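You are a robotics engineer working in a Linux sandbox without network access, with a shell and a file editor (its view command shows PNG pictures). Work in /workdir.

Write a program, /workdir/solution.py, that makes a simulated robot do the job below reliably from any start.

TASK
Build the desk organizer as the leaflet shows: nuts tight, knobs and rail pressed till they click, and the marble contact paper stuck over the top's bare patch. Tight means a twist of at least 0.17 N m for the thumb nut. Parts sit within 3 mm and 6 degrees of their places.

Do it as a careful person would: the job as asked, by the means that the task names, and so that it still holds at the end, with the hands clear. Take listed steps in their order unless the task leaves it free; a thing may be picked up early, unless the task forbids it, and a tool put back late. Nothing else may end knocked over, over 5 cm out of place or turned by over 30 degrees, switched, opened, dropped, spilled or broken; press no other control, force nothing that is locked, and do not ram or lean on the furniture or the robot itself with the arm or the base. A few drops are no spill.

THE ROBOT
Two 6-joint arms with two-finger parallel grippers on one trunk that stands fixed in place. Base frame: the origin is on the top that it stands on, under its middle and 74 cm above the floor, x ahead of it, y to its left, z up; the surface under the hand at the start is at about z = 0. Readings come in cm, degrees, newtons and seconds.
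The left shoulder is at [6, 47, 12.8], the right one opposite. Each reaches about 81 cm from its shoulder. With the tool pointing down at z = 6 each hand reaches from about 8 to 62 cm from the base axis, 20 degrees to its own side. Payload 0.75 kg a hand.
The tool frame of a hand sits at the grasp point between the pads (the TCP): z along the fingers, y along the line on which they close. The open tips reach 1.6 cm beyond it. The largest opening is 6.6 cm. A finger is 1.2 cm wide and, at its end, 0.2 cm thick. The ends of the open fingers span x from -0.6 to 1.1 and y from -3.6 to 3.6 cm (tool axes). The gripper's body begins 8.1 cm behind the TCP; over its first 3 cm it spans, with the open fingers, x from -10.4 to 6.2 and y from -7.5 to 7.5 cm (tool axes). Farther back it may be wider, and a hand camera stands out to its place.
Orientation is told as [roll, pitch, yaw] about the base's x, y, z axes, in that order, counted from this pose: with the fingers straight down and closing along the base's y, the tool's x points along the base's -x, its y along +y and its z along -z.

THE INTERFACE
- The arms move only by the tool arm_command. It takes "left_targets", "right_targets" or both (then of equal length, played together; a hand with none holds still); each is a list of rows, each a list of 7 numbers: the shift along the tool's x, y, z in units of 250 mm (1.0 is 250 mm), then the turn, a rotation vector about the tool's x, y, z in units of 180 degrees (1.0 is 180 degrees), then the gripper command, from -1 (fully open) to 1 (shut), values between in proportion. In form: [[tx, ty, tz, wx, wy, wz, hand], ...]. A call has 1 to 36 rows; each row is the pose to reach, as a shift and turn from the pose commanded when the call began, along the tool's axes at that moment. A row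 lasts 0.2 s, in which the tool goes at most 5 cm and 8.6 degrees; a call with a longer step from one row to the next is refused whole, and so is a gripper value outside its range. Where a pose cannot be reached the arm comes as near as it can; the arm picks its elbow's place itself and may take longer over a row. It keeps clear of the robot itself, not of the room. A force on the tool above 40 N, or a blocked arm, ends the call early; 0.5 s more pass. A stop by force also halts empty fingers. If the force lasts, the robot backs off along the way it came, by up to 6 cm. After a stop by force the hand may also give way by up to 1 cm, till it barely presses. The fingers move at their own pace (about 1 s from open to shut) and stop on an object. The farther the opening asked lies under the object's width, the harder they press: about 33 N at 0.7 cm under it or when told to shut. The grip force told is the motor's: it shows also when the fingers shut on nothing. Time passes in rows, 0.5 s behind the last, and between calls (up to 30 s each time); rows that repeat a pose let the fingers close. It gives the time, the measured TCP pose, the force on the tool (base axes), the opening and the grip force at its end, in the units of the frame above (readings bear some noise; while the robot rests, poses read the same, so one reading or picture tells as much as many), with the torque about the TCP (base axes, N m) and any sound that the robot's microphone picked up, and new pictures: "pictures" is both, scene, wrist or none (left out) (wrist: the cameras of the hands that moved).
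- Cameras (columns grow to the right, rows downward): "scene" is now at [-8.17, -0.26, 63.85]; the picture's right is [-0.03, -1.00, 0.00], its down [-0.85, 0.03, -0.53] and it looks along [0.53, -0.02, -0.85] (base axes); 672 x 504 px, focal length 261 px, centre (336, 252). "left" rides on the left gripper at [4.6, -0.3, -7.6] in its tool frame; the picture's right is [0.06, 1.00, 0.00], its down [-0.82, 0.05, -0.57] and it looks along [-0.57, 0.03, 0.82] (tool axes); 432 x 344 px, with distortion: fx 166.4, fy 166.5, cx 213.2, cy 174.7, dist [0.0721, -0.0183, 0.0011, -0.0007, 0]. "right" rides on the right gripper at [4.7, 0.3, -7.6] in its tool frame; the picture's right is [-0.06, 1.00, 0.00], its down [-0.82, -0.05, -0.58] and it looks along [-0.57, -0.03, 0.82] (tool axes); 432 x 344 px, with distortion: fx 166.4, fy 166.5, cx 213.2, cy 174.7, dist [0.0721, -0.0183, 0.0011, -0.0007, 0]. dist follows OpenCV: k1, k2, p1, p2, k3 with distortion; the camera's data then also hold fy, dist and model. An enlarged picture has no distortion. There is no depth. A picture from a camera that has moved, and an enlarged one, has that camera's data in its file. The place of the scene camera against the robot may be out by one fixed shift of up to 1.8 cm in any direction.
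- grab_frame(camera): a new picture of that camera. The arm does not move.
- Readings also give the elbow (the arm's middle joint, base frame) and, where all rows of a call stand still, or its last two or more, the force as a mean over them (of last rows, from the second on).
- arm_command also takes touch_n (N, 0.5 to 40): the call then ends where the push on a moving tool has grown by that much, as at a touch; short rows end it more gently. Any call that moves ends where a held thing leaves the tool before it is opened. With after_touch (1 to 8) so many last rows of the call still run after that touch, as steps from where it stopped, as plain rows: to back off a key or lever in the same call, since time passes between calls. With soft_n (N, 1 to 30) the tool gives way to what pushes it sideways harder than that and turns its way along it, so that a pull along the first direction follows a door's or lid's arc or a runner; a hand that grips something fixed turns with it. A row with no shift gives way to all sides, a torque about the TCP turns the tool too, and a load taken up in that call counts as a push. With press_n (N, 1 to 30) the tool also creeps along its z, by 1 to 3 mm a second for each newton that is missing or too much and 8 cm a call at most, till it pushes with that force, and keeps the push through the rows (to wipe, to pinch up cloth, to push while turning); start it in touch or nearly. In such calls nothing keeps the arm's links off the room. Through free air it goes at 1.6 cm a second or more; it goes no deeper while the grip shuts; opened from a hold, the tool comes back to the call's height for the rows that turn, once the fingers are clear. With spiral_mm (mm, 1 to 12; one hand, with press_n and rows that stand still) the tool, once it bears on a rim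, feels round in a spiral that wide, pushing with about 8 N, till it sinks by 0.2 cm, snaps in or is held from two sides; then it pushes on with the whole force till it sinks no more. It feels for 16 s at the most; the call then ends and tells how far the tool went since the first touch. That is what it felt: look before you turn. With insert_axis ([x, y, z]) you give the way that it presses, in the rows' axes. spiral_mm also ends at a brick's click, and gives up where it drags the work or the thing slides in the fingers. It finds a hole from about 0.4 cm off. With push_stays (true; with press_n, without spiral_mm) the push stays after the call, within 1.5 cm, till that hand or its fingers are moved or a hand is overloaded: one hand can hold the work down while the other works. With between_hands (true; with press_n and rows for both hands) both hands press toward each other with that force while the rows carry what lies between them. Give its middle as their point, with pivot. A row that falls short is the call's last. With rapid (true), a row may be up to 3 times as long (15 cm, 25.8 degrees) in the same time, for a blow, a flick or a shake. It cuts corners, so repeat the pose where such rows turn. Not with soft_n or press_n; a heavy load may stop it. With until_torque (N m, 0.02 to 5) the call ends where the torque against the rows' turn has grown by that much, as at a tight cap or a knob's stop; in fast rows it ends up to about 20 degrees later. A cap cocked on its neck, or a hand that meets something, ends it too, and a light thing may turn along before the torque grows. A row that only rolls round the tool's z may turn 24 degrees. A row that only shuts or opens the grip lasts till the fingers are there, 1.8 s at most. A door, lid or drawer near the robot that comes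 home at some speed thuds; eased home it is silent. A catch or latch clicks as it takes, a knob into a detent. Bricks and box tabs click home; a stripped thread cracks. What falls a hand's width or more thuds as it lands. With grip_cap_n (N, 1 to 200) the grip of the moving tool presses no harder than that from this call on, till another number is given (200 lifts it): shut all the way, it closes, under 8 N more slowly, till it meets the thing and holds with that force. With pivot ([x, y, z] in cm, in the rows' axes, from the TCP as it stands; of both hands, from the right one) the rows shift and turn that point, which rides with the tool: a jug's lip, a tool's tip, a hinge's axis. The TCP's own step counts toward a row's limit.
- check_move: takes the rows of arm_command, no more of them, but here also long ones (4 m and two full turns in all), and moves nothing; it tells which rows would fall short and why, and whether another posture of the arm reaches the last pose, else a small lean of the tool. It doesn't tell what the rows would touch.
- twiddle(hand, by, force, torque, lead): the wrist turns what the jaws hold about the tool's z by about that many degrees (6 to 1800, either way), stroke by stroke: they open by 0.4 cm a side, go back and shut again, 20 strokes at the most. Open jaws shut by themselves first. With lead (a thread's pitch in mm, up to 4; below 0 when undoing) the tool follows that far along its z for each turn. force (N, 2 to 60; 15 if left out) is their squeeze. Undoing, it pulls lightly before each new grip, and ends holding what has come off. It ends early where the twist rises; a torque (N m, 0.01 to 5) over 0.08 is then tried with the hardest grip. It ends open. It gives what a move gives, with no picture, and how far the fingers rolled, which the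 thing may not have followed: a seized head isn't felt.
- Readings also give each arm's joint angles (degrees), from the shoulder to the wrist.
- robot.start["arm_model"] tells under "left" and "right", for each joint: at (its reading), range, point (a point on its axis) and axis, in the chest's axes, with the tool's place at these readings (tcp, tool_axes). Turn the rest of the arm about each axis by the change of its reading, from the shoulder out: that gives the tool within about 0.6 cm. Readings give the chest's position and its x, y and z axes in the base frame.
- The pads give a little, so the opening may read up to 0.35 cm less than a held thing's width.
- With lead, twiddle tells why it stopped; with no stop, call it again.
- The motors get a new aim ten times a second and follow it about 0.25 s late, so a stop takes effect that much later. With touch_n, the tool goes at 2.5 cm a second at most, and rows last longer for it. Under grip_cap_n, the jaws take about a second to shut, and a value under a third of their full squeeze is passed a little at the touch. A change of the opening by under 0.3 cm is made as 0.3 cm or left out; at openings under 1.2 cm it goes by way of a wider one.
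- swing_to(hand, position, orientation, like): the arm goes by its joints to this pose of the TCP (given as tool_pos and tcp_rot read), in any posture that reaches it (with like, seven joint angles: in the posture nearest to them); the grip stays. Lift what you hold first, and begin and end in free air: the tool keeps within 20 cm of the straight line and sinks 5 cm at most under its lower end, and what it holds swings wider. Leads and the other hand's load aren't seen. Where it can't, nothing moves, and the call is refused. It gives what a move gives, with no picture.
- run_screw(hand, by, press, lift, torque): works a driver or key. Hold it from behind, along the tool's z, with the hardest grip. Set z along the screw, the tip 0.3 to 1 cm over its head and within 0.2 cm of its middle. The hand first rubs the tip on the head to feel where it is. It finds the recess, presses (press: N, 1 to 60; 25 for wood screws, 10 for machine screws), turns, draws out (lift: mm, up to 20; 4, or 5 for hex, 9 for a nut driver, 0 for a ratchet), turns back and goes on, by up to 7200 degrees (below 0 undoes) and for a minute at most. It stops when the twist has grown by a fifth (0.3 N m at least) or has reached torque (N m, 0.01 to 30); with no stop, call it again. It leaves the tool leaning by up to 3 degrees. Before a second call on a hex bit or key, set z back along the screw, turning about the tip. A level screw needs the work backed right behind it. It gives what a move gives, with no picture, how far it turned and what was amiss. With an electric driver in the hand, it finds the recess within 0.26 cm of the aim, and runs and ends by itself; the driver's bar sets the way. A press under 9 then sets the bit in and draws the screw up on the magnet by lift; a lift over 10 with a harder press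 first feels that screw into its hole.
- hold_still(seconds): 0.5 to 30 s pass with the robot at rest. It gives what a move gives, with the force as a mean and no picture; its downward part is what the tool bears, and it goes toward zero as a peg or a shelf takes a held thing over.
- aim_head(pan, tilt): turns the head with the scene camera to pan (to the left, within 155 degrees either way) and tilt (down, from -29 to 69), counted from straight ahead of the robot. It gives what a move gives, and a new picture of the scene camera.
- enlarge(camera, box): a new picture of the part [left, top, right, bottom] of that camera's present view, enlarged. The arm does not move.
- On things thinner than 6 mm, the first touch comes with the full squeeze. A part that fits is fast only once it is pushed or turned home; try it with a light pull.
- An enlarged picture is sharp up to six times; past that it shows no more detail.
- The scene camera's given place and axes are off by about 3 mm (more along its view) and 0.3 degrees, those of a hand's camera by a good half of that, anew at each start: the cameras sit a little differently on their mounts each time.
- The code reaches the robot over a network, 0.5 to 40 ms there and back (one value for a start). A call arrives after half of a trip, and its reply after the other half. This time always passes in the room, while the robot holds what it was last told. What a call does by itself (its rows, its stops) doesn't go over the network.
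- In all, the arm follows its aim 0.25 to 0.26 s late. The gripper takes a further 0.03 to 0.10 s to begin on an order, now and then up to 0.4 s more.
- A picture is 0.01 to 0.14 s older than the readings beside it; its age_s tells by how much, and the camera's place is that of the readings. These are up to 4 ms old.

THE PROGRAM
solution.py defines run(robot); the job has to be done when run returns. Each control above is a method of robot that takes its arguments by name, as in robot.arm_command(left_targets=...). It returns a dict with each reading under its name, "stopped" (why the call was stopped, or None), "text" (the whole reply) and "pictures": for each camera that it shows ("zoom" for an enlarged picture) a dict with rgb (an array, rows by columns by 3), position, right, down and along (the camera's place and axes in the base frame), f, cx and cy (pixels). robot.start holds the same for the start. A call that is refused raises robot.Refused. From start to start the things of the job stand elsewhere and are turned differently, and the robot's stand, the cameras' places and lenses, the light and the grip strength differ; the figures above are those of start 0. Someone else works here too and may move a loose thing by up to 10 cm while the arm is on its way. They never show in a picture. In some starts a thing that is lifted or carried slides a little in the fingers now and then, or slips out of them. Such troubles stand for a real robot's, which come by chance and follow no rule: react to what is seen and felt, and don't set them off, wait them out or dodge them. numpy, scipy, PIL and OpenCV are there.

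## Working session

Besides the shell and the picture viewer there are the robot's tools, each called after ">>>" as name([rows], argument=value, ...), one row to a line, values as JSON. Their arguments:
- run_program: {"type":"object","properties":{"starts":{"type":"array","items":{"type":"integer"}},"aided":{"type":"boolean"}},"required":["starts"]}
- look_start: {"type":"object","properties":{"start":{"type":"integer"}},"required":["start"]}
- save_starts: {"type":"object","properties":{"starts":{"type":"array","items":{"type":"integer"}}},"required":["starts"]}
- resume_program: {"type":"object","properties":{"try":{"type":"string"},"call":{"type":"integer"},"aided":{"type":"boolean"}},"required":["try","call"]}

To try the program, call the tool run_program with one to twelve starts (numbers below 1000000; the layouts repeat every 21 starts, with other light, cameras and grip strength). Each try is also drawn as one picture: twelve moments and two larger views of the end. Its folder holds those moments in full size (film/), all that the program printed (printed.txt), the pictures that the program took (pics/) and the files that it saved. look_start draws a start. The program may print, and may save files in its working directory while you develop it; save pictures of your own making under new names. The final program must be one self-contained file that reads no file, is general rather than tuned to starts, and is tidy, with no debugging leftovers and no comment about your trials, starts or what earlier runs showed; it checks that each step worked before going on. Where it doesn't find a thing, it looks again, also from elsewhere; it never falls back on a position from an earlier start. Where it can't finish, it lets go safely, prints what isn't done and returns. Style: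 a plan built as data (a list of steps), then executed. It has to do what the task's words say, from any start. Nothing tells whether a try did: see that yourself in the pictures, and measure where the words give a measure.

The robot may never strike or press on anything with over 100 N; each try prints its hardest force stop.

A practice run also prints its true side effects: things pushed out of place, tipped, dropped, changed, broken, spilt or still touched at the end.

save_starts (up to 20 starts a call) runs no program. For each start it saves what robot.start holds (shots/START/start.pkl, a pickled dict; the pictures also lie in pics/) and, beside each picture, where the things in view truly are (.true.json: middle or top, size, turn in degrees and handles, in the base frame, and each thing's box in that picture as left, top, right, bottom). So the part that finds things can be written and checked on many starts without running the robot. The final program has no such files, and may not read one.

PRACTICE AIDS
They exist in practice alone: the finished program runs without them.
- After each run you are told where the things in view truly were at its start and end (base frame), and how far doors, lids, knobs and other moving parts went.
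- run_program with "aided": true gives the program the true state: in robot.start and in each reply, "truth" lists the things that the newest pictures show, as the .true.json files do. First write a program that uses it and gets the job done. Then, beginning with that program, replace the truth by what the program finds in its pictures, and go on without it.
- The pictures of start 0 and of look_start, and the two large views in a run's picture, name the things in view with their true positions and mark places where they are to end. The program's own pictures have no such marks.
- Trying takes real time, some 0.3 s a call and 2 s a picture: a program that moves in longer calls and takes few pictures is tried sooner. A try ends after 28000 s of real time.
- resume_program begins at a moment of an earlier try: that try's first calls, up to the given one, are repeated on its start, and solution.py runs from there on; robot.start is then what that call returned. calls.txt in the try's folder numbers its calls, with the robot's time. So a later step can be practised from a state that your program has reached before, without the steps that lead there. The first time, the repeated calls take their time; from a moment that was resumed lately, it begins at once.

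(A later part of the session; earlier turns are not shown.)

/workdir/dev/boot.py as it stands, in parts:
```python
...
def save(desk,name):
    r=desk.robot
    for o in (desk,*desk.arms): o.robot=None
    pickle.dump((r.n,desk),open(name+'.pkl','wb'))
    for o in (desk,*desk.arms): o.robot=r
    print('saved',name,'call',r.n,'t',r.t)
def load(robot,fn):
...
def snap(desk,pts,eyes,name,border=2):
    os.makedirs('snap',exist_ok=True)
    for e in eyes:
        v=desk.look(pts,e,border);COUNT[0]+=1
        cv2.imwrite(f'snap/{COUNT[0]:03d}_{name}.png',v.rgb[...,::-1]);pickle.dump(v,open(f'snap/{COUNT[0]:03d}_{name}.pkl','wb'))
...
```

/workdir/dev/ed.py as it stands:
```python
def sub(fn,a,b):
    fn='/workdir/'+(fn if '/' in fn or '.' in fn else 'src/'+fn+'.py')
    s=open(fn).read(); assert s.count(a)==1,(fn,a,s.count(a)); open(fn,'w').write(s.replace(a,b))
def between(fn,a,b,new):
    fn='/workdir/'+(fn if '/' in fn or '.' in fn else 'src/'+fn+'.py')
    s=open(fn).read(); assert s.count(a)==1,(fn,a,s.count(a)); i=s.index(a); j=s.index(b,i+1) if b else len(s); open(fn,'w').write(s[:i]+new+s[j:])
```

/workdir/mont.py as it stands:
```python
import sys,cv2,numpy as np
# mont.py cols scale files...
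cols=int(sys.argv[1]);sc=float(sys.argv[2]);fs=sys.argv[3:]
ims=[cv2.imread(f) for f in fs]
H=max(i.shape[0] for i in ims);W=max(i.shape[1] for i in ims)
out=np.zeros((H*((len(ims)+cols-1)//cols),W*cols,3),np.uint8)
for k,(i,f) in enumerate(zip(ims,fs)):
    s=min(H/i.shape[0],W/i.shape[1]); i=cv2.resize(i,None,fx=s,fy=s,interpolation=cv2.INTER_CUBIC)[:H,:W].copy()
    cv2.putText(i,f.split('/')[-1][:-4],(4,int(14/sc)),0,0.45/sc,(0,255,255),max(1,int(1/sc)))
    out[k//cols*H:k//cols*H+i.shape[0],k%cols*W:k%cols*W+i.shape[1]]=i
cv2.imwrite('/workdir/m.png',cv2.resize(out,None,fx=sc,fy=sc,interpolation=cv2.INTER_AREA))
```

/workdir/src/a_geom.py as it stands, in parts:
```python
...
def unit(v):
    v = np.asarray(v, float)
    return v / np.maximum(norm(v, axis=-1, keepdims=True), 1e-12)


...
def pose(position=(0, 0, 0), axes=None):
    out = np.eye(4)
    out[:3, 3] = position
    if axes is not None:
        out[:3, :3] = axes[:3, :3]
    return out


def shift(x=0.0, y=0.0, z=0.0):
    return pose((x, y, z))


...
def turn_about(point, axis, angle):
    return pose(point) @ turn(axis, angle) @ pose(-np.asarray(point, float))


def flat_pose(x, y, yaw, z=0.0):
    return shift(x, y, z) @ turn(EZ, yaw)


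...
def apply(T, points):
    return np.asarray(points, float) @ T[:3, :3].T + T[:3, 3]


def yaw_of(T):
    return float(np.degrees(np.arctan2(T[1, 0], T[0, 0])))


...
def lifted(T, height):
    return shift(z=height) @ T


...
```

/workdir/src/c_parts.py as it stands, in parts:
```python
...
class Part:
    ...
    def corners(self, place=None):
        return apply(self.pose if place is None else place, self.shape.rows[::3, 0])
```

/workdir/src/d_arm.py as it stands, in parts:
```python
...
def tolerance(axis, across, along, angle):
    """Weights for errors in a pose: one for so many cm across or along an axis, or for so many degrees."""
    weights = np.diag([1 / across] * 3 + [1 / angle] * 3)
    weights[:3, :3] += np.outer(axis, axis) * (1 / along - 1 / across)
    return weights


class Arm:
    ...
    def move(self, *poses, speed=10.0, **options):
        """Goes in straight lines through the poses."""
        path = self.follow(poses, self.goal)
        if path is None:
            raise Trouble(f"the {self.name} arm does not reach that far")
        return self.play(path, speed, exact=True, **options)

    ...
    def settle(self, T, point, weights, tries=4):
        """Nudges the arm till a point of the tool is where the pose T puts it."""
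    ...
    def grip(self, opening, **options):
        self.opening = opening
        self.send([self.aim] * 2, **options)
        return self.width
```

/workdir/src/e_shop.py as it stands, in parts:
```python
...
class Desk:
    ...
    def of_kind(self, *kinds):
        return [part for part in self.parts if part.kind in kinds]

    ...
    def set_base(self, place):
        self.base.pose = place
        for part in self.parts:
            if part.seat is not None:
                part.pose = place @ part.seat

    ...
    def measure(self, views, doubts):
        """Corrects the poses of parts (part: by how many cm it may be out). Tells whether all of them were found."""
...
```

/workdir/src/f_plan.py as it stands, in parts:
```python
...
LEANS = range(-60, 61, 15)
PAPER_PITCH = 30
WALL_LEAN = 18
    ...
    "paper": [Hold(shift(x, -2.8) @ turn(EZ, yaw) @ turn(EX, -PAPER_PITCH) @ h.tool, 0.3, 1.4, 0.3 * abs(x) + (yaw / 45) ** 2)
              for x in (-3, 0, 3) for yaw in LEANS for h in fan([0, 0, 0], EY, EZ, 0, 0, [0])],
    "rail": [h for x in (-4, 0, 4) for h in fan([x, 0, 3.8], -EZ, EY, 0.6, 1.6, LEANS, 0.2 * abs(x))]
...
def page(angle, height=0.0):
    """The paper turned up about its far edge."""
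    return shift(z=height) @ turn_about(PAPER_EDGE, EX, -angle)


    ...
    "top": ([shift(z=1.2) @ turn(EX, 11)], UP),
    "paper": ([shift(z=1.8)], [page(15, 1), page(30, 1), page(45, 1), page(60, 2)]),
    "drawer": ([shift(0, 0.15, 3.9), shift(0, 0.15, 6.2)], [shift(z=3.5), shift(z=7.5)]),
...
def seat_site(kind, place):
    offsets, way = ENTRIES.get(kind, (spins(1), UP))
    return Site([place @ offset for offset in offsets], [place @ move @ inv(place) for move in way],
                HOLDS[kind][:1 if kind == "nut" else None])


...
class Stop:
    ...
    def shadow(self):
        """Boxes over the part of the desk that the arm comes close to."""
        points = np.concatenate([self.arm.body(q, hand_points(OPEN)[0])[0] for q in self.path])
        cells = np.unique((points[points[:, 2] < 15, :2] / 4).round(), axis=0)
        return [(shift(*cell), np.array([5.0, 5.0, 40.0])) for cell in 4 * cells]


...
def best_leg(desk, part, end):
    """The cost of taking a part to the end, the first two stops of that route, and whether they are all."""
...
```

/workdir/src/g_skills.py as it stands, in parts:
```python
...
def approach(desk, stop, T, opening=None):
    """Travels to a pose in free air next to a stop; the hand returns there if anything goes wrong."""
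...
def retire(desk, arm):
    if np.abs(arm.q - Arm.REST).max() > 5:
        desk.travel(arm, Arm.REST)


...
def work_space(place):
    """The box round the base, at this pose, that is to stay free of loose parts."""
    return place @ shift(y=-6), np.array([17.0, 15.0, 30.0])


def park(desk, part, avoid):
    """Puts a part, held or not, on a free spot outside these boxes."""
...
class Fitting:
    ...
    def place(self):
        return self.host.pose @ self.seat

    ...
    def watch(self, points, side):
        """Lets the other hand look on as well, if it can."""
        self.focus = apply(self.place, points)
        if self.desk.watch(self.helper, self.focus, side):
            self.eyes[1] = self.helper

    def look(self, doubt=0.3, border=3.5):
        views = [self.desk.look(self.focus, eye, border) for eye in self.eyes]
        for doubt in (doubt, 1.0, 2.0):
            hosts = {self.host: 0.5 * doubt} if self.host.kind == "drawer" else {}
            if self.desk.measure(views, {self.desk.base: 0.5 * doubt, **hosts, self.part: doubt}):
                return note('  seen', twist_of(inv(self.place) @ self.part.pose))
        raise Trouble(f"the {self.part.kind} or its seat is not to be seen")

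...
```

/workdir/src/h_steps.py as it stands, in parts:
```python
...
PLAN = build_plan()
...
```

View /workdir/m.png

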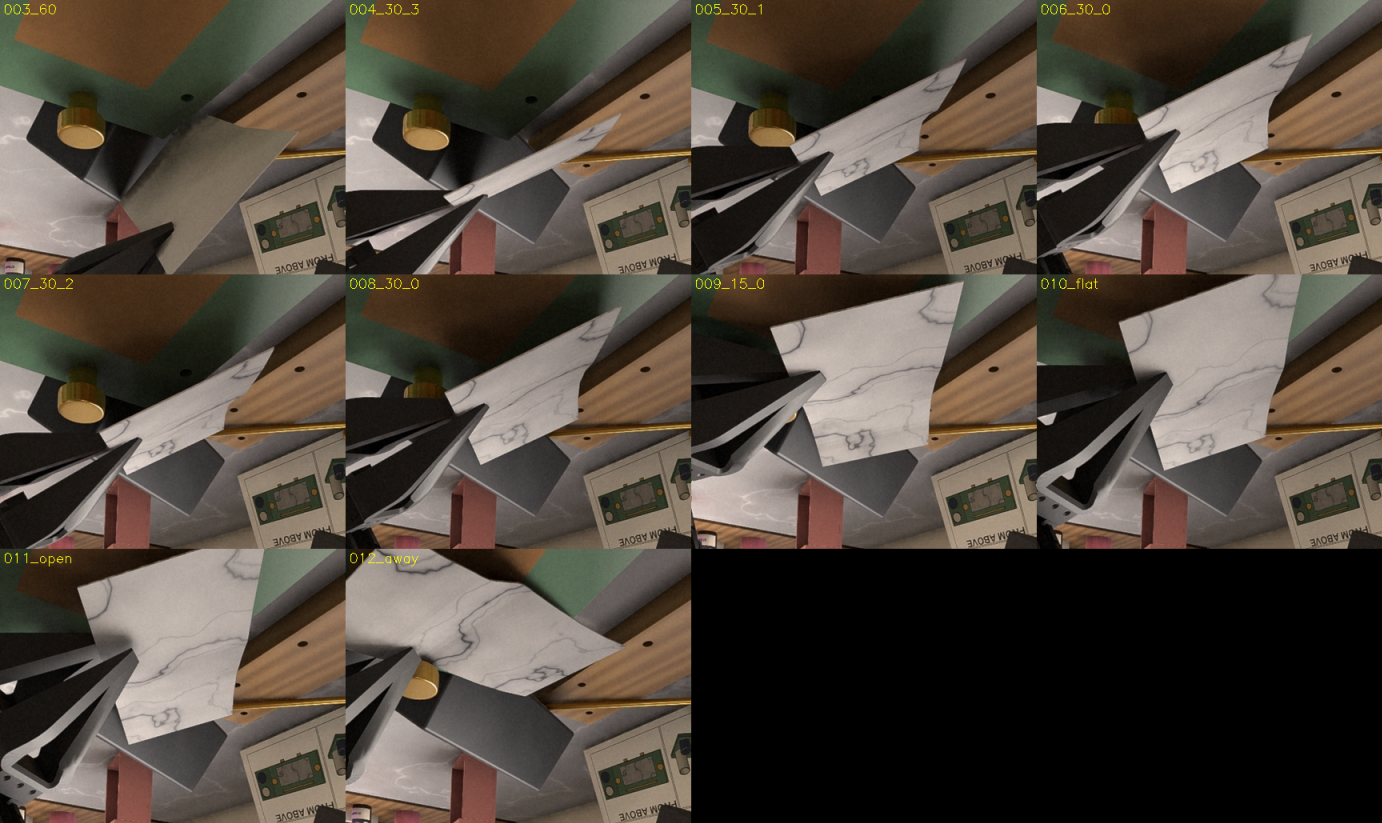

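```bash
cd /workdir; ls runs/027_start0/film; head -14 runs/027_start0/log.txt | cut -c1-200; cat > solution.py <<'E'
import sys;sys.path.insert(0,'/workdir/dev')
from devrun import *
def run(robot):
    desk=load(robot,'/workdir/runs/025_start0/end.pkl');L,R=desk.arms
    part=desk.of_kind('paper')[0]
    c,stop,leave,_=best_leg(desk,part,seat_site('paper',desk.base.pose@PLAN[10].seat))
    arm,hold=stop.arm,stop.hold;retire(desk,L)
    approach(desk, stop, stop.tool @ shift(z=-3.5), 2.9)
    focus=part.corners()
    desk.watch(L,focus,part.pose[:3,0])
    def tell(name):
        tr=desk.robot.grab_frame(camera='left')['truth']
        print(name,desk.robot.n,[(t['centre'],round(t['yaw']),t['tilt'],t['foot_top_z'],t['size']) for t in tr if 'paper' in t['name'] or 'peel' in t['name']],arm.width)
        snap(desk,focus,[L,None],name,5)
    desk.measure([desk.look(part.corners(), eye, 1.5) for eye in (arm, None)], {part: 1.0})
    T = part.pose @ hold.tool
    arm.opening = 2.2
    arm.move(T @ shift(z=-3), T, speed=6)
    arm.settle(T, PAD, tolerance(T[:3, 2], 0.08, 0.15, 0.7), 2);tell('in')
    arm.grip(0.0);tell('grip')
    for h in (1,2,3.5): arm.move(lifted(T,h),speed=4);tell(f'up{h}')
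E
```

```text
00_560s.png
01_560s.png
02_560s.png
03_560s.png
04_560s.png
05_560s.png
06_591s.png
07_591s.png
08_591s.png
09_591s.png
10_605s.png
11_605s.png
485 t564.2 arm_command {'left_targets': 15}  left joints allow a turn about the tool's z of: [170.0, -170.0]
486 t571.8 arm_command {'right_targets': 34}  right joints allow a turn about the tool's z of: [280.0, -70.0]
487 t571.8 enlarge {'camera': 'right', 'box': [159, 0, 432, 217]}  
488 t571.8 enlarge {'camera': 'scene', 'box': [380, 210, 476, 282]}  
489 t573.5 arm_command {'right_targets': 5}  right joints allow a turn about the tool's z of: [270.0, -70.0]
490 t574.5 arm_command {'right_targets': 2}  right joints allow a turn about the tool's z of: [270.0, -70.0]
491 t575.4 arm_command {'right_targets': 2}  right joints allow a turn about the tool's z of: [270.0, -70.0]
492 t576.5 arm_command {'right_targets': 2}  right joints allow a turn about the tool's z of: [270.0, -70.0]
493 t577.8 arm_command {'right_targets': 4}  right joints allow a turn about the tool's z of: [280.0, -70.0]
494 t580.7 arm_command {'right_targets': 11}  right joints allow a turn about the tool's z of: [250.0, -100.0]
495 t583.3 arm_command {'right_targets': 10}  right joints allow a turn about the tool's z of: [220.0, -130.0]
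496 t586.9 arm_command {'left_targets': 14}  left joints allow a turn about the tool's z of: [160.0, -180.0]
497 t0 grab_frame {'camera': 'left'}  taken
498 t0 enlarge {'camera': 'left', 'box': [161, 44, 281, 140]}  
```

>>> resume_program(try="025_start0", call=484, aided=true)

```text
start 0: the program ran to its end; ended at 584 s after 26 calls; force stops 0; side effects: org film is still touched; picture: runs/028_start0/film.png
truly, at the start (base frame, cm): organizer base middle [32.0, 0.7, 4.2], turned -87.0 degrees; short upright middle [27.4, 40.1, 3.6], turned -81.0 degrees; short upright middle [29.4, 27.7, 3.6], turned -81.0 degrees; short upright middle [32.9, 34.6, 3.6], turned -81.0 degrees; back panel middle [37.5, 35.4, 3.6], turned -81.0 degrees; top panel middle [42.0, 36.1, 6.6], turned -81.0 degrees; little drawer middle [48.3, -28.7, 4.9], turned 103.0 degrees; little drawer middle [32.0, -45.2, 4.9], turned -179.0 degrees; tall cup middle [16.0, -27.1, 4.5], turned -104.0 degrees; short cup middle [8.9, -7.8, 2.3], turned -84.0 degrees; marble contact paper middle [35.8, -26.8, 6.0], turned -98.0 degrees; thumb nut middle [22.2, -8.1, 1.1], turned 173.0 degrees; thumb nut middle [63.0, -26.9, 1.1], turned 103.0 degrees; drawer knob middle [53.0, 30.0, 1.3], turned 25.0 degrees; drawer knob middle [19.3, 10.4, 1.3], turned 72.0 degrees; brass rail middle [49.3, -5.3, 2.1], turned 46.0 degrees
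truly, at the end (base frame, cm): organizer base middle [32.1, 0.5, 4.2], turned -88.0 degrees; short upright middle [31.8, -4.1, 3.8], turned -178.0 degrees; short upright middle [31.3, 11.9, 3.8], turned -178.0 degrees; back panel middle [36.9, 4.0, 3.8], turned -88.0 degrees; top panel middle [32.0, 3.9, 7.0], turned -88.0 degrees; little drawer middle [48.3, -28.7, 4.9], turned 103.0 degrees; little drawer middle [32.0, -45.2, 4.9], turned -179.0 degrees; tall cup middle [16.0, -27.1, 4.5], turned -104.0 degrees; short cup middle [8.9, -7.8, 2.3], turned -84.0 degrees; marble contact paper middle [35.8, -27.2, 7.7], turned -97.0 degrees; thumb nut middle [31.6, 14.1, 8.4], turned 7.0 degrees; thumb nut middle [32.3, -6.3, 8.4], turned 1.0 degrees; drawer knob middle [19.3, 10.4, 1.3], turned 72.0 degrees; brass rail middle [49.3, -5.3, 2.1], turned 46.0 degrees; peeling block middle [35.8, -27.2, 4.1], turned -97.0 degrees; fittings block middle [46.6, 0.3, 0.9], turned -90.0 degrees
in 492 [([35.8, -26.8, 6.0], -98, 0, [6.0, 6.1], [15.6, 7.4, 0.0]), ([37.6, -27.1, 3.0], -98, 0, [0.0, 6.0], [17.0, 6.0, 6.0])] 2.25
grip 496 [([36.1, -26.9, 6.3], -98, 3, [6.0, 6.5], [15.6, 7.4, 0.0]), ([37.7, -27.1, 3.1], -98, 3, [0.0, 6.3], [17.0, 6.0, 6.0])] 1.15
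up1 500 [([36.5, -27.0, 6.8], -97, 9, [6.1, 7.5], [15.6, 7.4, 0.0]), ([37.8, -27.2, 3.5], -97, 9, [0.0, 7.1], [17.0, 6.0, 6.0])] 0.9
up2 504 [([36.3, -27.1, 7.3], -96, 14, [6.1, 8.5], [15.6, 7.4, 0.0]), ([37.3, -27.3, 3.9], -96, 14, [0.0, 7.9], [17.0, 6.0, 6.0])] 0.7
up3.5 508 [([35.8, -27.2, 7.6], -97, 30, [5.7, 9.6], [15.6, 7.4, 0.0]), ([35.8, -27.2, 4.1], -97, 30, [0.0, 8.2], [17.0, 6.0, 6.0])] 0.53
```

```bash
cd /workdir; rm m.png; python3 mont.py 4 0.55 runs/028_start0/snap/*png
```

```text
(no output)
```

View /workdir/m.png

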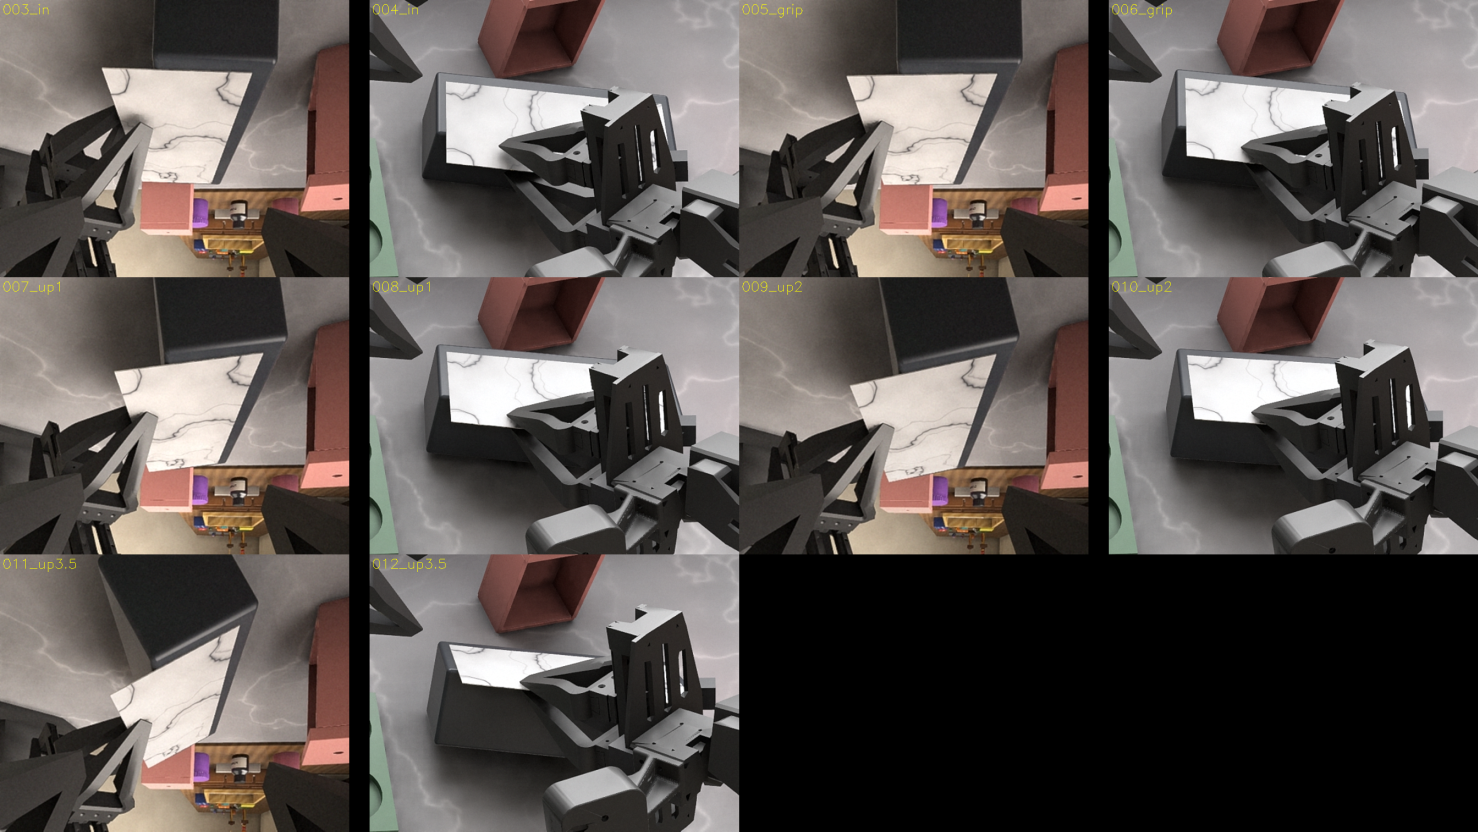

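```bash
cd /workdir; grep -h 'gripped paper\|leg paper' runs/018_start0/notes.txt; cat > solution.py <<'E'
import sys;sys.path.insert(0,'/workdir/dev')
from devrun import *
def run(robot):
    desk=load(robot,'/workdir/runs/025_start0/end.pkl');L,R=desk.arms
    part=desk.of_kind('paper')[0]
    c,stop,leave,_=best_leg(desk,part,seat_site('paper',desk.base.pose@PLAN[10].seat))
    arm,hold=stop.arm,stop.hold;retire(desk,L)
    approach(desk, stop, stop.tool @ shift(z=-3.5), 2.9)
    focus=part.corners()
    desk.watch(L,focus,part.pose[:3,0])
    def tell(name,pic=True):
        tr=desk.robot.grab_frame(camera='left')['truth']
        print(name,desk.robot.n,[(t['centre'],round(t['yaw']),t['tilt'],t['foot_top_z']) for t in tr if 'paper' in t['name'] or 'peel' in t['name']],arm.width)
        if pic: snap(desk,focus,[L],name,5)
    desk.measure([desk.look(part.corners(), eye, 1.5) for eye in (arm, None)], {part: 1.0})
    T = part.pose @ hold.tool
    arm.opening = 2.2
    arm.move(T @ shift(z=-3), T, speed=6)
    arm.settle(T, PAD, tolerance(T[:3, 2], 0.08, 0.15, 0.7), 2);tell('in',0)
    pad=apply(hold.tool,PAD)
    for a in (10,20,30,45): arm.move(pose(part.pose[:3,:3]@(apply(page(a),pad)-pad))@T,speed=4);tell(f'up{a}')
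    arm.grip(0.0);tell('grip')
    arm.move(lifted(arm.tool,3),speed=4);tell('off')
E
```

```text
leg paper True right 4.0 0.9 [ 72.41  17.04 137.3  -85.19  69.34  60.59] [ 86.02  45.84  70.09 -71.09  76.56  21.19] []
  gripped paper 0.33 [ 0.04 -0.01 -0.07  0.2   0.17 -0.29]
```

>>> resume_program(try="025_start0", call=484, aided=true)

```text
start 0: the program ran to its end; ended at 587 s after 26 calls; force stops 0; side effects: org film is still touched; picture: runs/029_start0/film.png
truly, at the start (base frame, cm): organizer base middle [32.0, 0.7, 4.2], turned -87.0 degrees; short upright middle [27.4, 40.1, 3.6], turned -81.0 degrees; short upright middle [29.4, 27.7, 3.6], turned -81.0 degrees; short upright middle [32.9, 34.6, 3.6], turned -81.0 degrees; back panel middle [37.5, 35.4, 3.6], turned -81.0 degrees; top panel middle [42.0, 36.1, 6.6], turned -81.0 degrees; little drawer middle [48.3, -28.7, 4.9], turned 103.0 degrees; little drawer middle [32.0, -45.2, 4.9], turned -179.0 degrees; tall cup middle [16.0, -27.1, 4.5], turned -104.0 degrees; short cup middle [8.9, -7.8, 2.3], turned -84.0 degrees; marble contact paper middle [35.8, -26.8, 6.0], turned -98.0 degrees; thumb nut middle [22.2, -8.1, 1.1], turned 173.0 degrees; thumb nut middle [63.0, -26.9, 1.1], turned 103.0 degrees; drawer knob middle [53.0, 30.0, 1.3], turned 25.0 degrees; drawer knob middle [19.3, 10.4, 1.3], turned 72.0 degrees; brass rail middle [49.3, -5.3, 2.1], turned 46.0 degrees
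truly, at the end (base frame, cm): organizer base middle [32.1, 0.5, 4.2], turned -88.0 degrees; short upright middle [31.3, 11.9, 3.8], turned -178.0 degrees; top panel middle [32.0, 3.9, 7.0], turned -88.0 degrees; little drawer middle [48.3, -28.7, 4.9], turned 103.0 degrees; little drawer middle [32.0, -45.2, 4.9], turned -179.0 degrees; tall cup middle [16.0, -27.1, 4.5], turned -104.0 degrees; short cup middle [8.9, -7.8, 2.3], turned -84.0 degrees; marble contact paper middle [37.7, -26.4, 10.2], turned -101.0 degrees; thumb nut middle [31.6, 14.1, 8.4], turned 7.0 degrees; thumb nut middle [32.3, -6.3, 8.4], turned 1.0 degrees; drawer knob middle [19.3, 10.4, 1.3], turned 72.0 degrees; brass rail middle [49.3, -5.3, 2.1], turned 46.0 degrees; peeling block middle [36.5, -27.3, 3.0], turned -92.0 degrees; fittings block middle [46.6, 0.3, 0.9], turned -90.0 degrees; organizer leaflet middle [65.4, 4.6, 13.9], turned -90.0 degrees; ink bottle middle [43.8, -63.5, 2.8], turned -105.0 degrees
in 492 [([35.8, -26.8, 6.0], -98, 0, [6.0, 6.1]), ([37.6, -27.1, 3.0], -98, 0, [0.0, 6.0])] 2.25
up10 494 [([35.8, -27.0, 6.3], -96, 3, [6.0, 6.5]), ([37.4, -27.2, 3.1], -96, 3, [0.0, 6.3])] 2.33
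up20 497 [([36.2, -27.1, 6.7], -95, 8, [6.1, 7.2]), ([37.5, -27.2, 3.4], -95, 8, [0.0, 6.8])] 2.33
up30 500 [([36.7, -27.3, 7.1], -93, 15, [6.1, 8.0]), ([37.7, -27.3, 3.7], -93, 15, [0.0, 7.3])] 2.33
up45 503 [([38.0, -27.3, 7.5], -93, 25, [5.9, 9.1]), ([38.3, -27.4, 4.0], -93, 25, [0.0, 8.0])] 2.3
grip 506 [([38.2, -27.3, 8.3], -97, 27, [5.3, 11.3]), ([36.5, -27.3, 3.0], -92, 0, [0.0, 6.0])] 0.03
off 509 [([37.7, -26.4, 10.2], -101, 33, [6.0, 14.4]), ([36.5, -27.3, 3.0], -92, 0, [0.0, 6.0])] 0.03
```

```bash
cd /workdir; rm m.png; python3 mont.py 3 0.8 runs/029_start0/snap/*png
```

```text
(no output)
```

View /workdir/m.png

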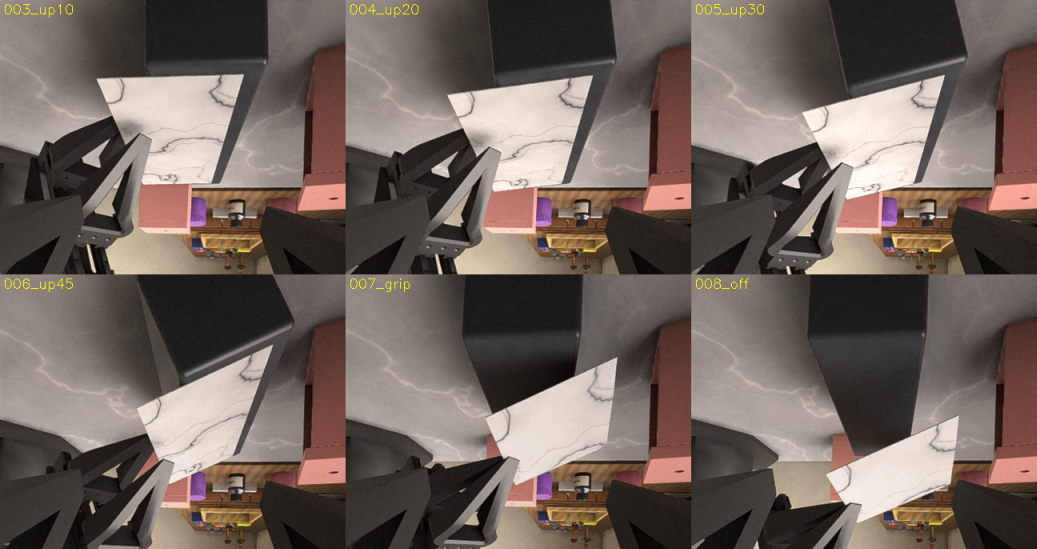

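```bash
cd /workdir; cat > solution.py <<'E'
import sys;sys.path.insert(0,'/workdir/dev')
from devrun import *
def run(robot):
    desk=load(robot,'/workdir/runs/025_start0/end.pkl');L,R=desk.arms
    part=desk.of_kind('paper')[0];place=desk.base.pose@PLAN[10].seat
    HOLDS['paper'][:]=[h for h in HOLDS['paper'] if abs(apply(h.tool,PAD)[0])<1]
    c,stop,leave,_=best_leg(desk,part,seat_site('paper',place))
    arm,hold=stop.arm,stop.hold;retire(desk,L);print(hold.tool[:3,2],stop.blockers)
    approach(desk, stop, stop.tool @ shift(z=-3.5), 2.9)
    focus=part.corners()
    desk.watch(L,focus,part.pose[:3,0])
    def tell(name,pic=True):
        tr=desk.robot.grab_frame(camera='left')['truth'];B=[t for t in tr if t['name']=='top panel'];B=flat_pose(*B[0]['centre'][:2],B[0]['yaw']) if B and pic else np.eye(4)
        print(name,desk.robot.n,[(apply(inv(B),t['centre']).round(1).tolist(),round(t['yaw']-yaw_of(B)),t['tilt'],t['foot_top_z']) for t in tr if 'paper' in t['name'] or 'peel' in t['name'] and not pic],arm.width,arm.heard)
        if pic: snap(desk,focus,[L],name,3)
    desk.measure([desk.look(part.corners(), eye, 1.5) for eye in (arm, None)], {part: 1.0})
    T = part.pose @ hold.tool
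    arm.opening = 2.2
    arm.move(T @ shift(z=-3), T, speed=6)
    arm.settle(T, PAD, tolerance(T[:3, 2], 0.08, 0.15, 0.7), 2)
    arm.grip(0.0);tell('grip',0)
    part.grasp=turn_about(PAD, EX, PAPER_PITCH * np.sign(hold.tool[2, 1]))@inv(hold.tool);arm.held,arm.hold=part,hold
    for h in (2,3.5,5,6.5,8): arm.move(lifted(T,h),speed=4);tell(f'up{h}',0)
    retire(desk,L)
    tool=lambda o: place@o@inv(part.grasp)
    approach(desk,leave,lifted(leave.tool,6))
    arm.move(tool(page(60, 2.5)), rest=2)
    focus=part.corners(place@page(30,.5));desk.watch(L,focus,unit(place[:3,0]+place[:3,1]))
    tell('60')
    for a,h in ((30,3),(30,1),(30,0),(30,2),(30,0),(15,0)):
        arm.move(tool(page(a,h)),speed=3,rest=2);tell(f'{a}_{h}')
    arm.held=None;arm.grip(1.2);tell('open')
    for k in range(2): arm.move(pose(-1.7 * unit(arm.tool[:3, 2] * [1, 1, 0])) @ arm.tool, speed=3,rest=2);tell('away')
E
```

```text
(no output)
```

>>> resume_program(try="025_start0", call=484, aided=true)

```text
start 0: the program ran to its end; ended at 615 s after 53 calls; force stops 0; side effects: org film is still touched; picture: runs/030_start0/film.png
truly, at the start (base frame, cm): organizer base middle [32.0, 0.7, 4.2], turned -87.0 degrees; short upright middle [27.4, 40.1, 3.6], turned -81.0 degrees; short upright middle [29.4, 27.7, 3.6], turned -81.0 degrees; short upright middle [32.9, 34.6, 3.6], turned -81.0 degrees; back panel middle [37.5, 35.4, 3.6], turned -81.0 degrees; top panel middle [42.0, 36.1, 6.6], turned -81.0 degrees; little drawer middle [48.3, -28.7, 4.9], turned 103.0 degrees; little drawer middle [32.0, -45.2, 4.9], turned -179.0 degrees; tall cup middle [16.0, -27.1, 4.5], turned -104.0 degrees; short cup middle [8.9, -7.8, 2.3], turned -84.0 degrees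; marble contact paper middle [35.8, -26.8, 6.0], turned -98.0 degrees; thumb nut middle [22.2, -8.1, 1.1], turned 173.0 degrees; thumb nut middle [63.0, -26.9, 1.1], turned 103.0 degrees; drawer knob middle [53.0, 30.0, 1.3], turned 25.0 degrees; drawer knob middle [19.3, 10.4, 1.3], turned 72.0 degrees; brass rail middle [49.3, -5.3, 2.1], turned 46.0 degrees
truly, at the end (base frame, cm): organizer base middle [29.0, 18.9, 4.2], turned -89.0 degrees; short upright middle [28.7, 14.3, 3.8], turned -179.0 degrees; short upright middle [28.4, 30.3, 3.8], turned -179.0 degrees; short upright middle [28.5, 22.4, 3.8], turned 1.0 degrees; top panel middle [29.0, 22.3, 7.0], turned -89.0 degrees; little drawer middle [48.3, -28.7, 4.9], turned 103.0 degrees; little drawer middle [32.0, -45.2, 4.9], turned -179.0 degrees; tall cup middle [16.0, -27.3, 4.5], turned -109.0 degrees; short cup middle [8.9, -7.8, 2.3], turned -84.0 degrees; marble contact paper middle [28.0, 1.3, 7.4], turned -91.0 degrees; thumb nut middle [28.8, 32.5, 8.4], turned 6.0 degrees; thumb nut middle [29.1, 12.1, 8.4], turned 0.0 degrees; drawer knob middle [53.0, 30.0, 1.3], turned 25.0 degrees; drawer knob middle [19.3, 10.4, 1.3], turned 72.0 degrees; brass rail middle [49.3, -5.3, 2.1], turned 46.0 degrees; peeling block middle [29.7, 1.7, 4.4], turned -91.0 degrees
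[-0.224  0.837 -0.5  ] [Part(kind='tall cup', pose=array([[ -0.242,   0.97 ,   0.   ,  16.   ],
       [ -0.97 ,  -0.242,   0.   , -27.1  ],
       [  0.   ,   0.   ,   1.   ,   0.   ],
       [  0.   ,   0.   ,   0.   ,   1.   ]]), seat=None, grasp=None)]
grip 494 [([35.9, -26.8, 6.1], -98, 1, [6.0, 6.2]), ([37.6, -27.1, 3.0], -98, 1, [0.0, 6.1])] 0.78 
up2 496 [([36.0, -27.2, 7.1], -98, 16, [6.1, 8.2]), ([36.8, -27.4, 3.7], -98, 16, [0.0, 7.4])] 0.3 
up3.5 498 [([35.5, -27.5, 7.6], -98, 27, [5.9, 9.3]), ([35.8, -27.5, 4.0], -98, 27, [0.0, 8.1])] 0.15 
up5 500 [([35.0, -27.4, 8.3], -95, 31, [5.7, 10.8]), ([35.0, -27.7, 4.8], -95, 31, [0.0, 9.5])] 0.03 
up6.5 502 [([34.8, -27.6, 9.0], -94, 35, [5.9, 12.0]), ([34.5, -28.1, 5.5], -94, 35, [0.3, 10.7])] 0.03 
up8 504 [([34.7, -27.6, 10.4], -94, 35, [7.4, 13.4]), ([34.5, -28.0, 6.9], -94, 35, [1.7, 12.1])] 0.03 
60 509 [([19.6, 4.4, 10.0], 0, 61, [6.0, 13.9])] 0.0 
30_3 512 [([19.9, 3.6, 9.6], 0, 38, [7.2, 12.0])] 0.07 
30_1 515 [([20.0, 3.2, 9.3], 0, 36, [7.1, 11.5])] 0.05 
30_0 518 [([20.0, 3.3, 9.3], 0, 35, [7.1, 11.5])] 0.07 
30_2 521 [([20.0, 3.1, 9.3], -1, 34, [7.2, 11.4])] 0.03 
30_0 524 [([20.0, 3.2, 9.3], 0, 34, [7.2, 11.4])] 0.05 
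15_0 527 [([20.0, 3.0, 9.2], -1, 31, [7.2, 11.3])] 0.33 
open 530 [([20.3, -0.3, 7.9], -10, 12, [6.1, 9.7])] 1.27 
away 533 [([20.9, -1.2, 7.4], -4, 9, [6.0, 8.7])] 1.3 
away 536 [([21.0, -1.4, 7.4], -2, 9, [6.0, 8.7])] 1.25
```

```bash
cd /workdir; rm m.png; python3 mont.py 4 0.8 runs/030_start0/snap/*png
```

```text
(no output)
```

View /workdir/m.png

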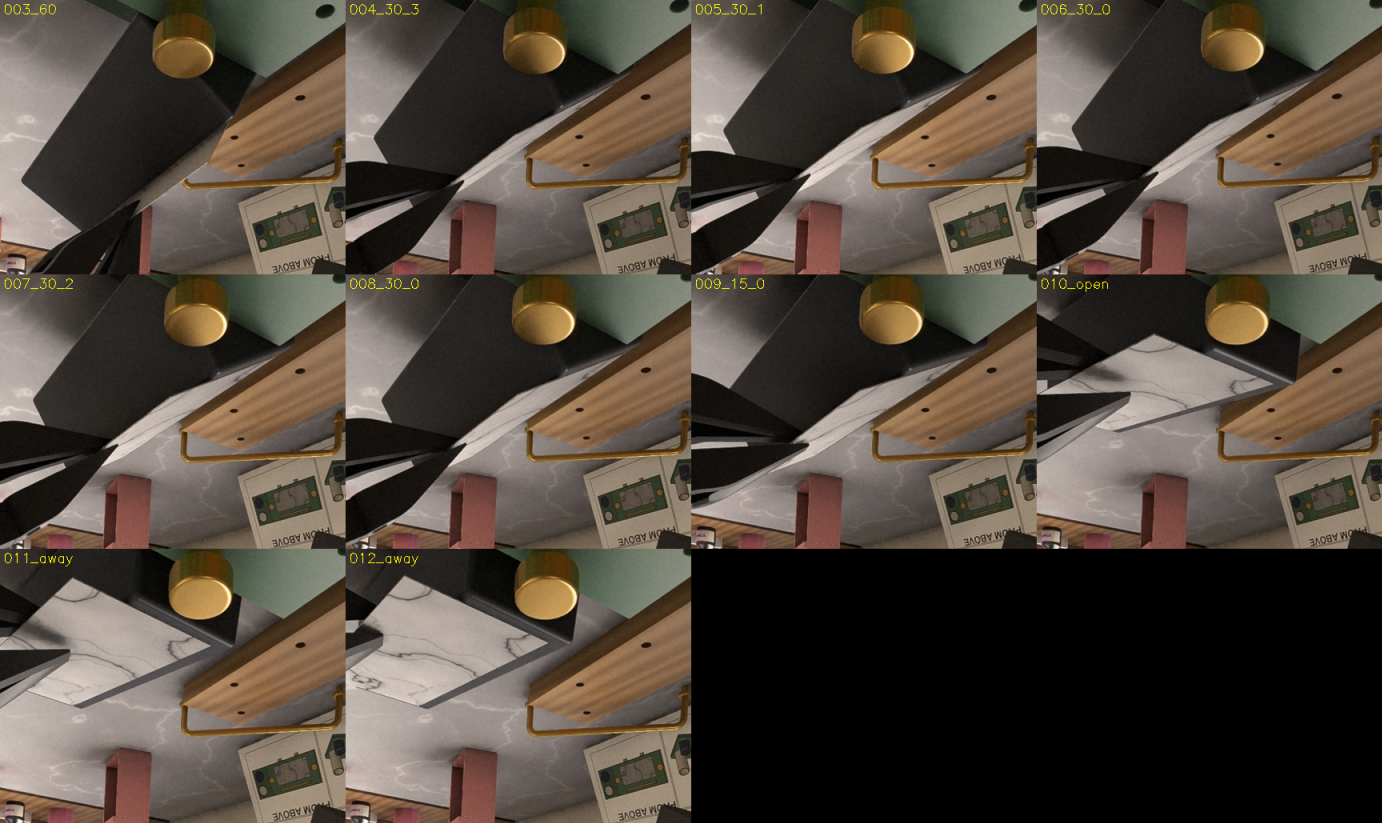

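```bash
cd /workdir; rm m.png; python3 mont.py 2 1.6 runs/027_start0/snap/012*png runs/027_start0/snap/006*png runs/029_start0/snap/008*png runs/027_start0/snap/003*png
```

```text
(no output)
```

View /workdir/m.png

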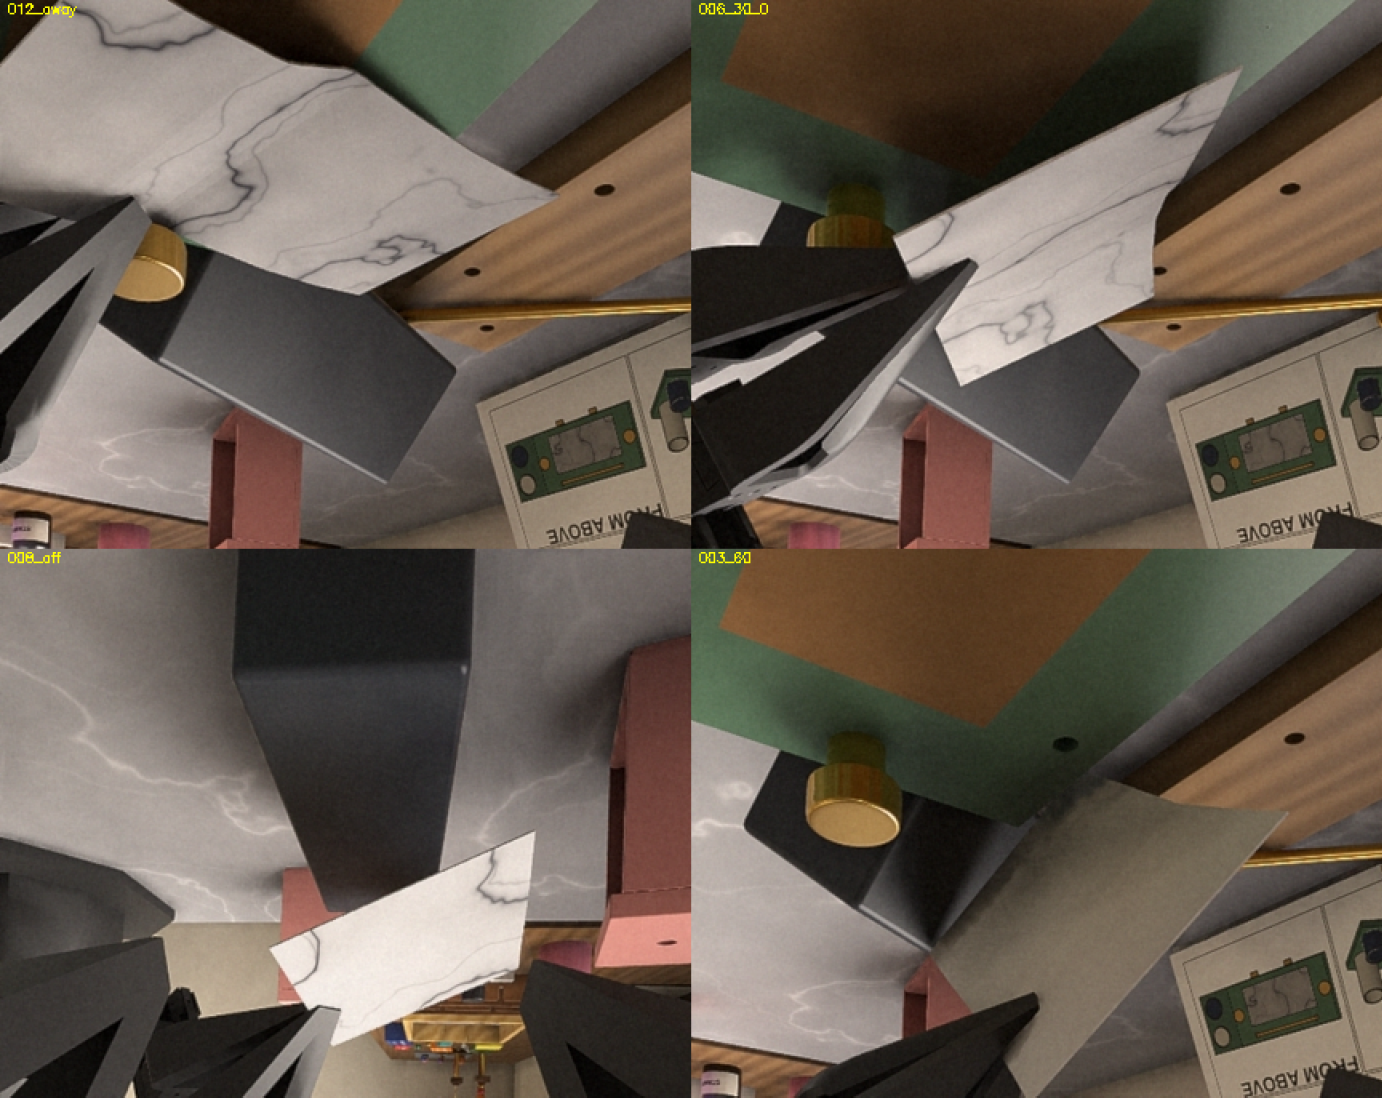

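```bash
cd /workdir/dev; cat > /tmp/e.py <<'E'
from ed import *
sub('f_plan','PAPER_PITCH = 30','PAPER_PITCH = 20')
sub('f_plan','[page(15, 1), page(30, 1), page(45, 1), page(60, 2)]','[page(15, 1), page(30, 3)]')
sub('f_plan','for x in (-3, 0, 3) for yaw in LEANS','for x in (-4, 4) for yaw in LEANS')
E
python3 - < /tmp/e.py; cd ..; cat > solution.py <<'E'
import sys;sys.path.insert(0,'/workdir/dev')
from devrun import *
def run(robot):
    desk=load(robot,'/workdir/runs/025_start0/end.pkl');L,R=desk.arms
    part=desk.of_kind('paper')[0];place=desk.base.pose@PLAN[10].seat
    c,stop,leave,_=best_leg(desk,part,seat_site('paper',place))
    arm,hold=stop.arm,stop.hold;retire(desk,L);print(hold.tool[:3,2],apply(hold.tool,PAD),len(stop.blockers))
    for b in stop.blockers: park(desk,b,stop.shadow()+[work_space(desk.base.pose)])
    approach(desk, stop, stop.tool @ shift(z=-3.5), 2.9)
    focus=part.corners()
    desk.watch(L,focus,part.pose[:3,0])
    def tell(name,pic=True):
        tr=desk.robot.grab_frame(camera='left')['truth'];B=[t for t in tr if t['name']=='top panel'];B=flat_pose(*B[0]['centre'][:2],B[0]['yaw']) if B and pic else np.eye(4)
        print(name,desk.robot.n,[(apply(inv(B),t['centre']).round(1).tolist(),round(t['yaw']-yaw_of(B)),t['tilt'],t['foot_top_z']) for t in tr if 'paper' in t['name'] or 'peel' in t['name'] and not pic],arm.width,arm.heard)
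        if pic: snap(desk,focus,[L],name,3)
    desk.measure([desk.look(part.corners(), eye, 1.5) for eye in (arm, None)], {part: 1.0})
    T = part.pose @ hold.tool
    arm.opening = 1.6
    arm.move(T @ shift(z=-3), T, speed=6)
    arm.settle(T, PAD, tolerance(T[:3, 2], 0.08, 0.15, 0.7), 2)
    arm.grip(0.0);tell('grip',0)
    part.grasp=turn_about(PAD, EX, PAPER_PITCH * np.sign(hold.tool[2, 1]))@inv(hold.tool);arm.held,arm.hold=part,hold
    for h in (1.5,2.5,3.5,4.5,6): arm.move(lifted(T,h),speed=4);tell(f'up{h}',0)
    retire(desk,L)
    tool=lambda o: place@o@inv(part.grasp)
    approach(desk,leave,lifted(leave.tool,6))
    arm.move(tool(page(30, 3)), rest=2)
    focus=part.corners(place@page(30,.5));desk.watch(L,focus,unit(place[:3,0]+place[:3,1]))
    for a,h in ((30,3),(20,1),(20,0),(20,2),(20,0),(12,0)):
        arm.move(tool(page(a,h)),speed=3,rest=2);tell(f'{a}_{h}')
    arm.held=None;arm.grip(1.2);tell('open')
    for k in range(2): arm.move(pose(-1.7 * unit(arm.tool[:3, 2] * [1, 1, 0])) @ arm.tool, speed=3,rest=2);tell('away')
    arm.move(lifted(arm.tool,3));part.seat=PLAN[10].seat;desk.set_base(desk.base.pose);save(desk,'end')
E
```

```text
(no output)
```

>>> resume_program(try="025_start0", call=484, aided=true)

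```text
start 0: the program ran to its end; ended at 612 s after 51 calls; force stops 0; side effects: none; picture: runs/031_start0/film.png
truly, at the start (base frame, cm): organizer base middle [32.0, 0.7, 4.2], turned -87.0 degrees; short upright middle [27.4, 40.1, 3.6], turned -81.0 degrees; short upright middle [29.4, 27.7, 3.6], turned -81.0 degrees; short upright middle [32.9, 34.6, 3.6], turned -81.0 degrees; back panel middle [37.5, 35.4, 3.6], turned -81.0 degrees; top panel middle [42.0, 36.1, 6.6], turned -81.0 degrees; little drawer middle [48.3, -28.7, 4.9], turned 103.0 degrees; little drawer middle [32.0, -45.2, 4.9], turned -179.0 degrees; tall cup middle [16.0, -27.1, 4.5], turned -104.0 degrees; short cup middle [8.9, -7.8, 2.3], turned -84.0 degrees; marble contact paper middle [35.8, -26.8, 6.0], turned -98.0 degrees; thumb nut middle [22.2, -8.1, 1.1], turned 173.0 degrees; thumb nut middle [63.0, -26.9, 1.1], turned 103.0 degrees; drawer knob middle [53.0, 30.0, 1.3], turned 25.0 degrees; drawer knob middle [19.3, 10.4, 1.3], turned 72.0 degrees; brass rail middle [49.3, -5.3, 2.1], turned 46.0 degrees
truly, at the end (base frame, cm): organizer base middle [32.1, 0.5, 4.2], turned -88.0 degrees; short upright middle [31.3, 11.9, 3.8], turned -178.0 degrees; short upright middle [31.5, 3.9, 3.8], turned 2.0 degrees; top panel middle [32.0, 3.9, 7.0], turned -88.0 degrees; little drawer middle [48.3, -28.7, 4.9], turned 103.0 degrees; little drawer middle [32.0, -45.2, 4.9], turned -179.0 degrees; tall cup middle [16.0, -27.1, 4.5], turned -104.0 degrees; marble contact paper middle [29.5, 3.5, 7.6], turned -88.0 degrees; thumb nut middle [31.6, 14.1, 8.4], turned 7.0 degrees; thumb nut middle [32.3, -6.3, 8.4], turned 1.0 degrees; drawer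 knob middle [53.0, 30.0, 1.3], turned 25.0 degrees; drawer knob middle [19.3, 10.4, 1.3], turned 72.0 degrees; brass rail middle [49.3, -5.3, 2.1], turned 46.0 degrees; fittings block middle [46.6, 0.3, 0.9], turned -90.0 degrees; panel stand middle [35.1, 35.0, 1.2], turned -81.0 degrees; peeling block middle [37.0, -27.0, 3.0], turned -96.0 degrees
[ 0.     0.94  -0.342] [-4.  -2.8  0. ] 0
grip 493 [([35.9, -26.8, 6.1], -98, 1, [6.0, 6.2]), ([37.6, -27.1, 3.0], -98, 1, [0.0, 6.1])] 0.35 
up1.5 495 [([36.2, -27.1, 6.7], -96, 7, [6.1, 7.3]), ([37.6, -27.2, 3.3], -96, 7, [0.0, 6.7])] 0.2 
up2.5 497 [([36.2, -27.2, 7.2], -96, 7, [6.1, 8.4]), ([37.6, -27.2, 3.3], -96, 7, [0.0, 6.7])] 0.2 
up3.5 499 [([37.7, -23.1, 12.8], -62, 68, [7.2, 18.3]), ([37.0, -27.0, 3.0], -96, 0, [0.0, 6.0])] 0.0 
up4.5 501 [([35.4, -26.6, 8.4], -106, 29, [6.0, 10.8]), ([37.0, -27.0, 3.0], -96, 0, [0.0, 6.0])] 0.0 
up6 503 [([35.1, -26.3, 9.2], -109, 35, [6.0, 12.3]), ([37.0, -27.0, 3.0], -96, 0, [0.0, 6.0])] 0.0 
30_3 509 [([-0.1, -1.1, 10.7], -14, 39, [7.4, 14.1])] 0.0 
20_1 512 [([0.2, -0.7, 9.3], -5, 24, [7.4, 11.1])] 0.0 
20_0 515 [([0.3, -0.6, 8.8], -1, 20, [7.4, 10.1])] 0.0 
20_2 518 [([0.2, -0.8, 9.4], -6, 25, [7.4, 11.5])] 0.0 
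20_0 521 [([0.2, -0.6, 8.8], -1, 20, [7.4, 10.1])] 0.0 
12_0 524 [([0.2, -0.7, 8.2], 0, 12, [7.4, 9.1])] 0.0 
open 527 [([0.3, -0.8, 7.9], -1, 6, [7.4, 8.4])] 1.2 
away 530 [([0.2, -2.4, 7.9], -1, 6, [7.4, 8.3])] 1.2 
away 533 [([0.3, -2.5, 7.6], 0, 3, [7.4, 7.8])] 1.2 
saved end call 535 t 611.6
```

```bash
cd /workdir; rm m.png; python3 mont.py 3 1 runs/031_start0/snap/*png
```

```text
(no output)
```

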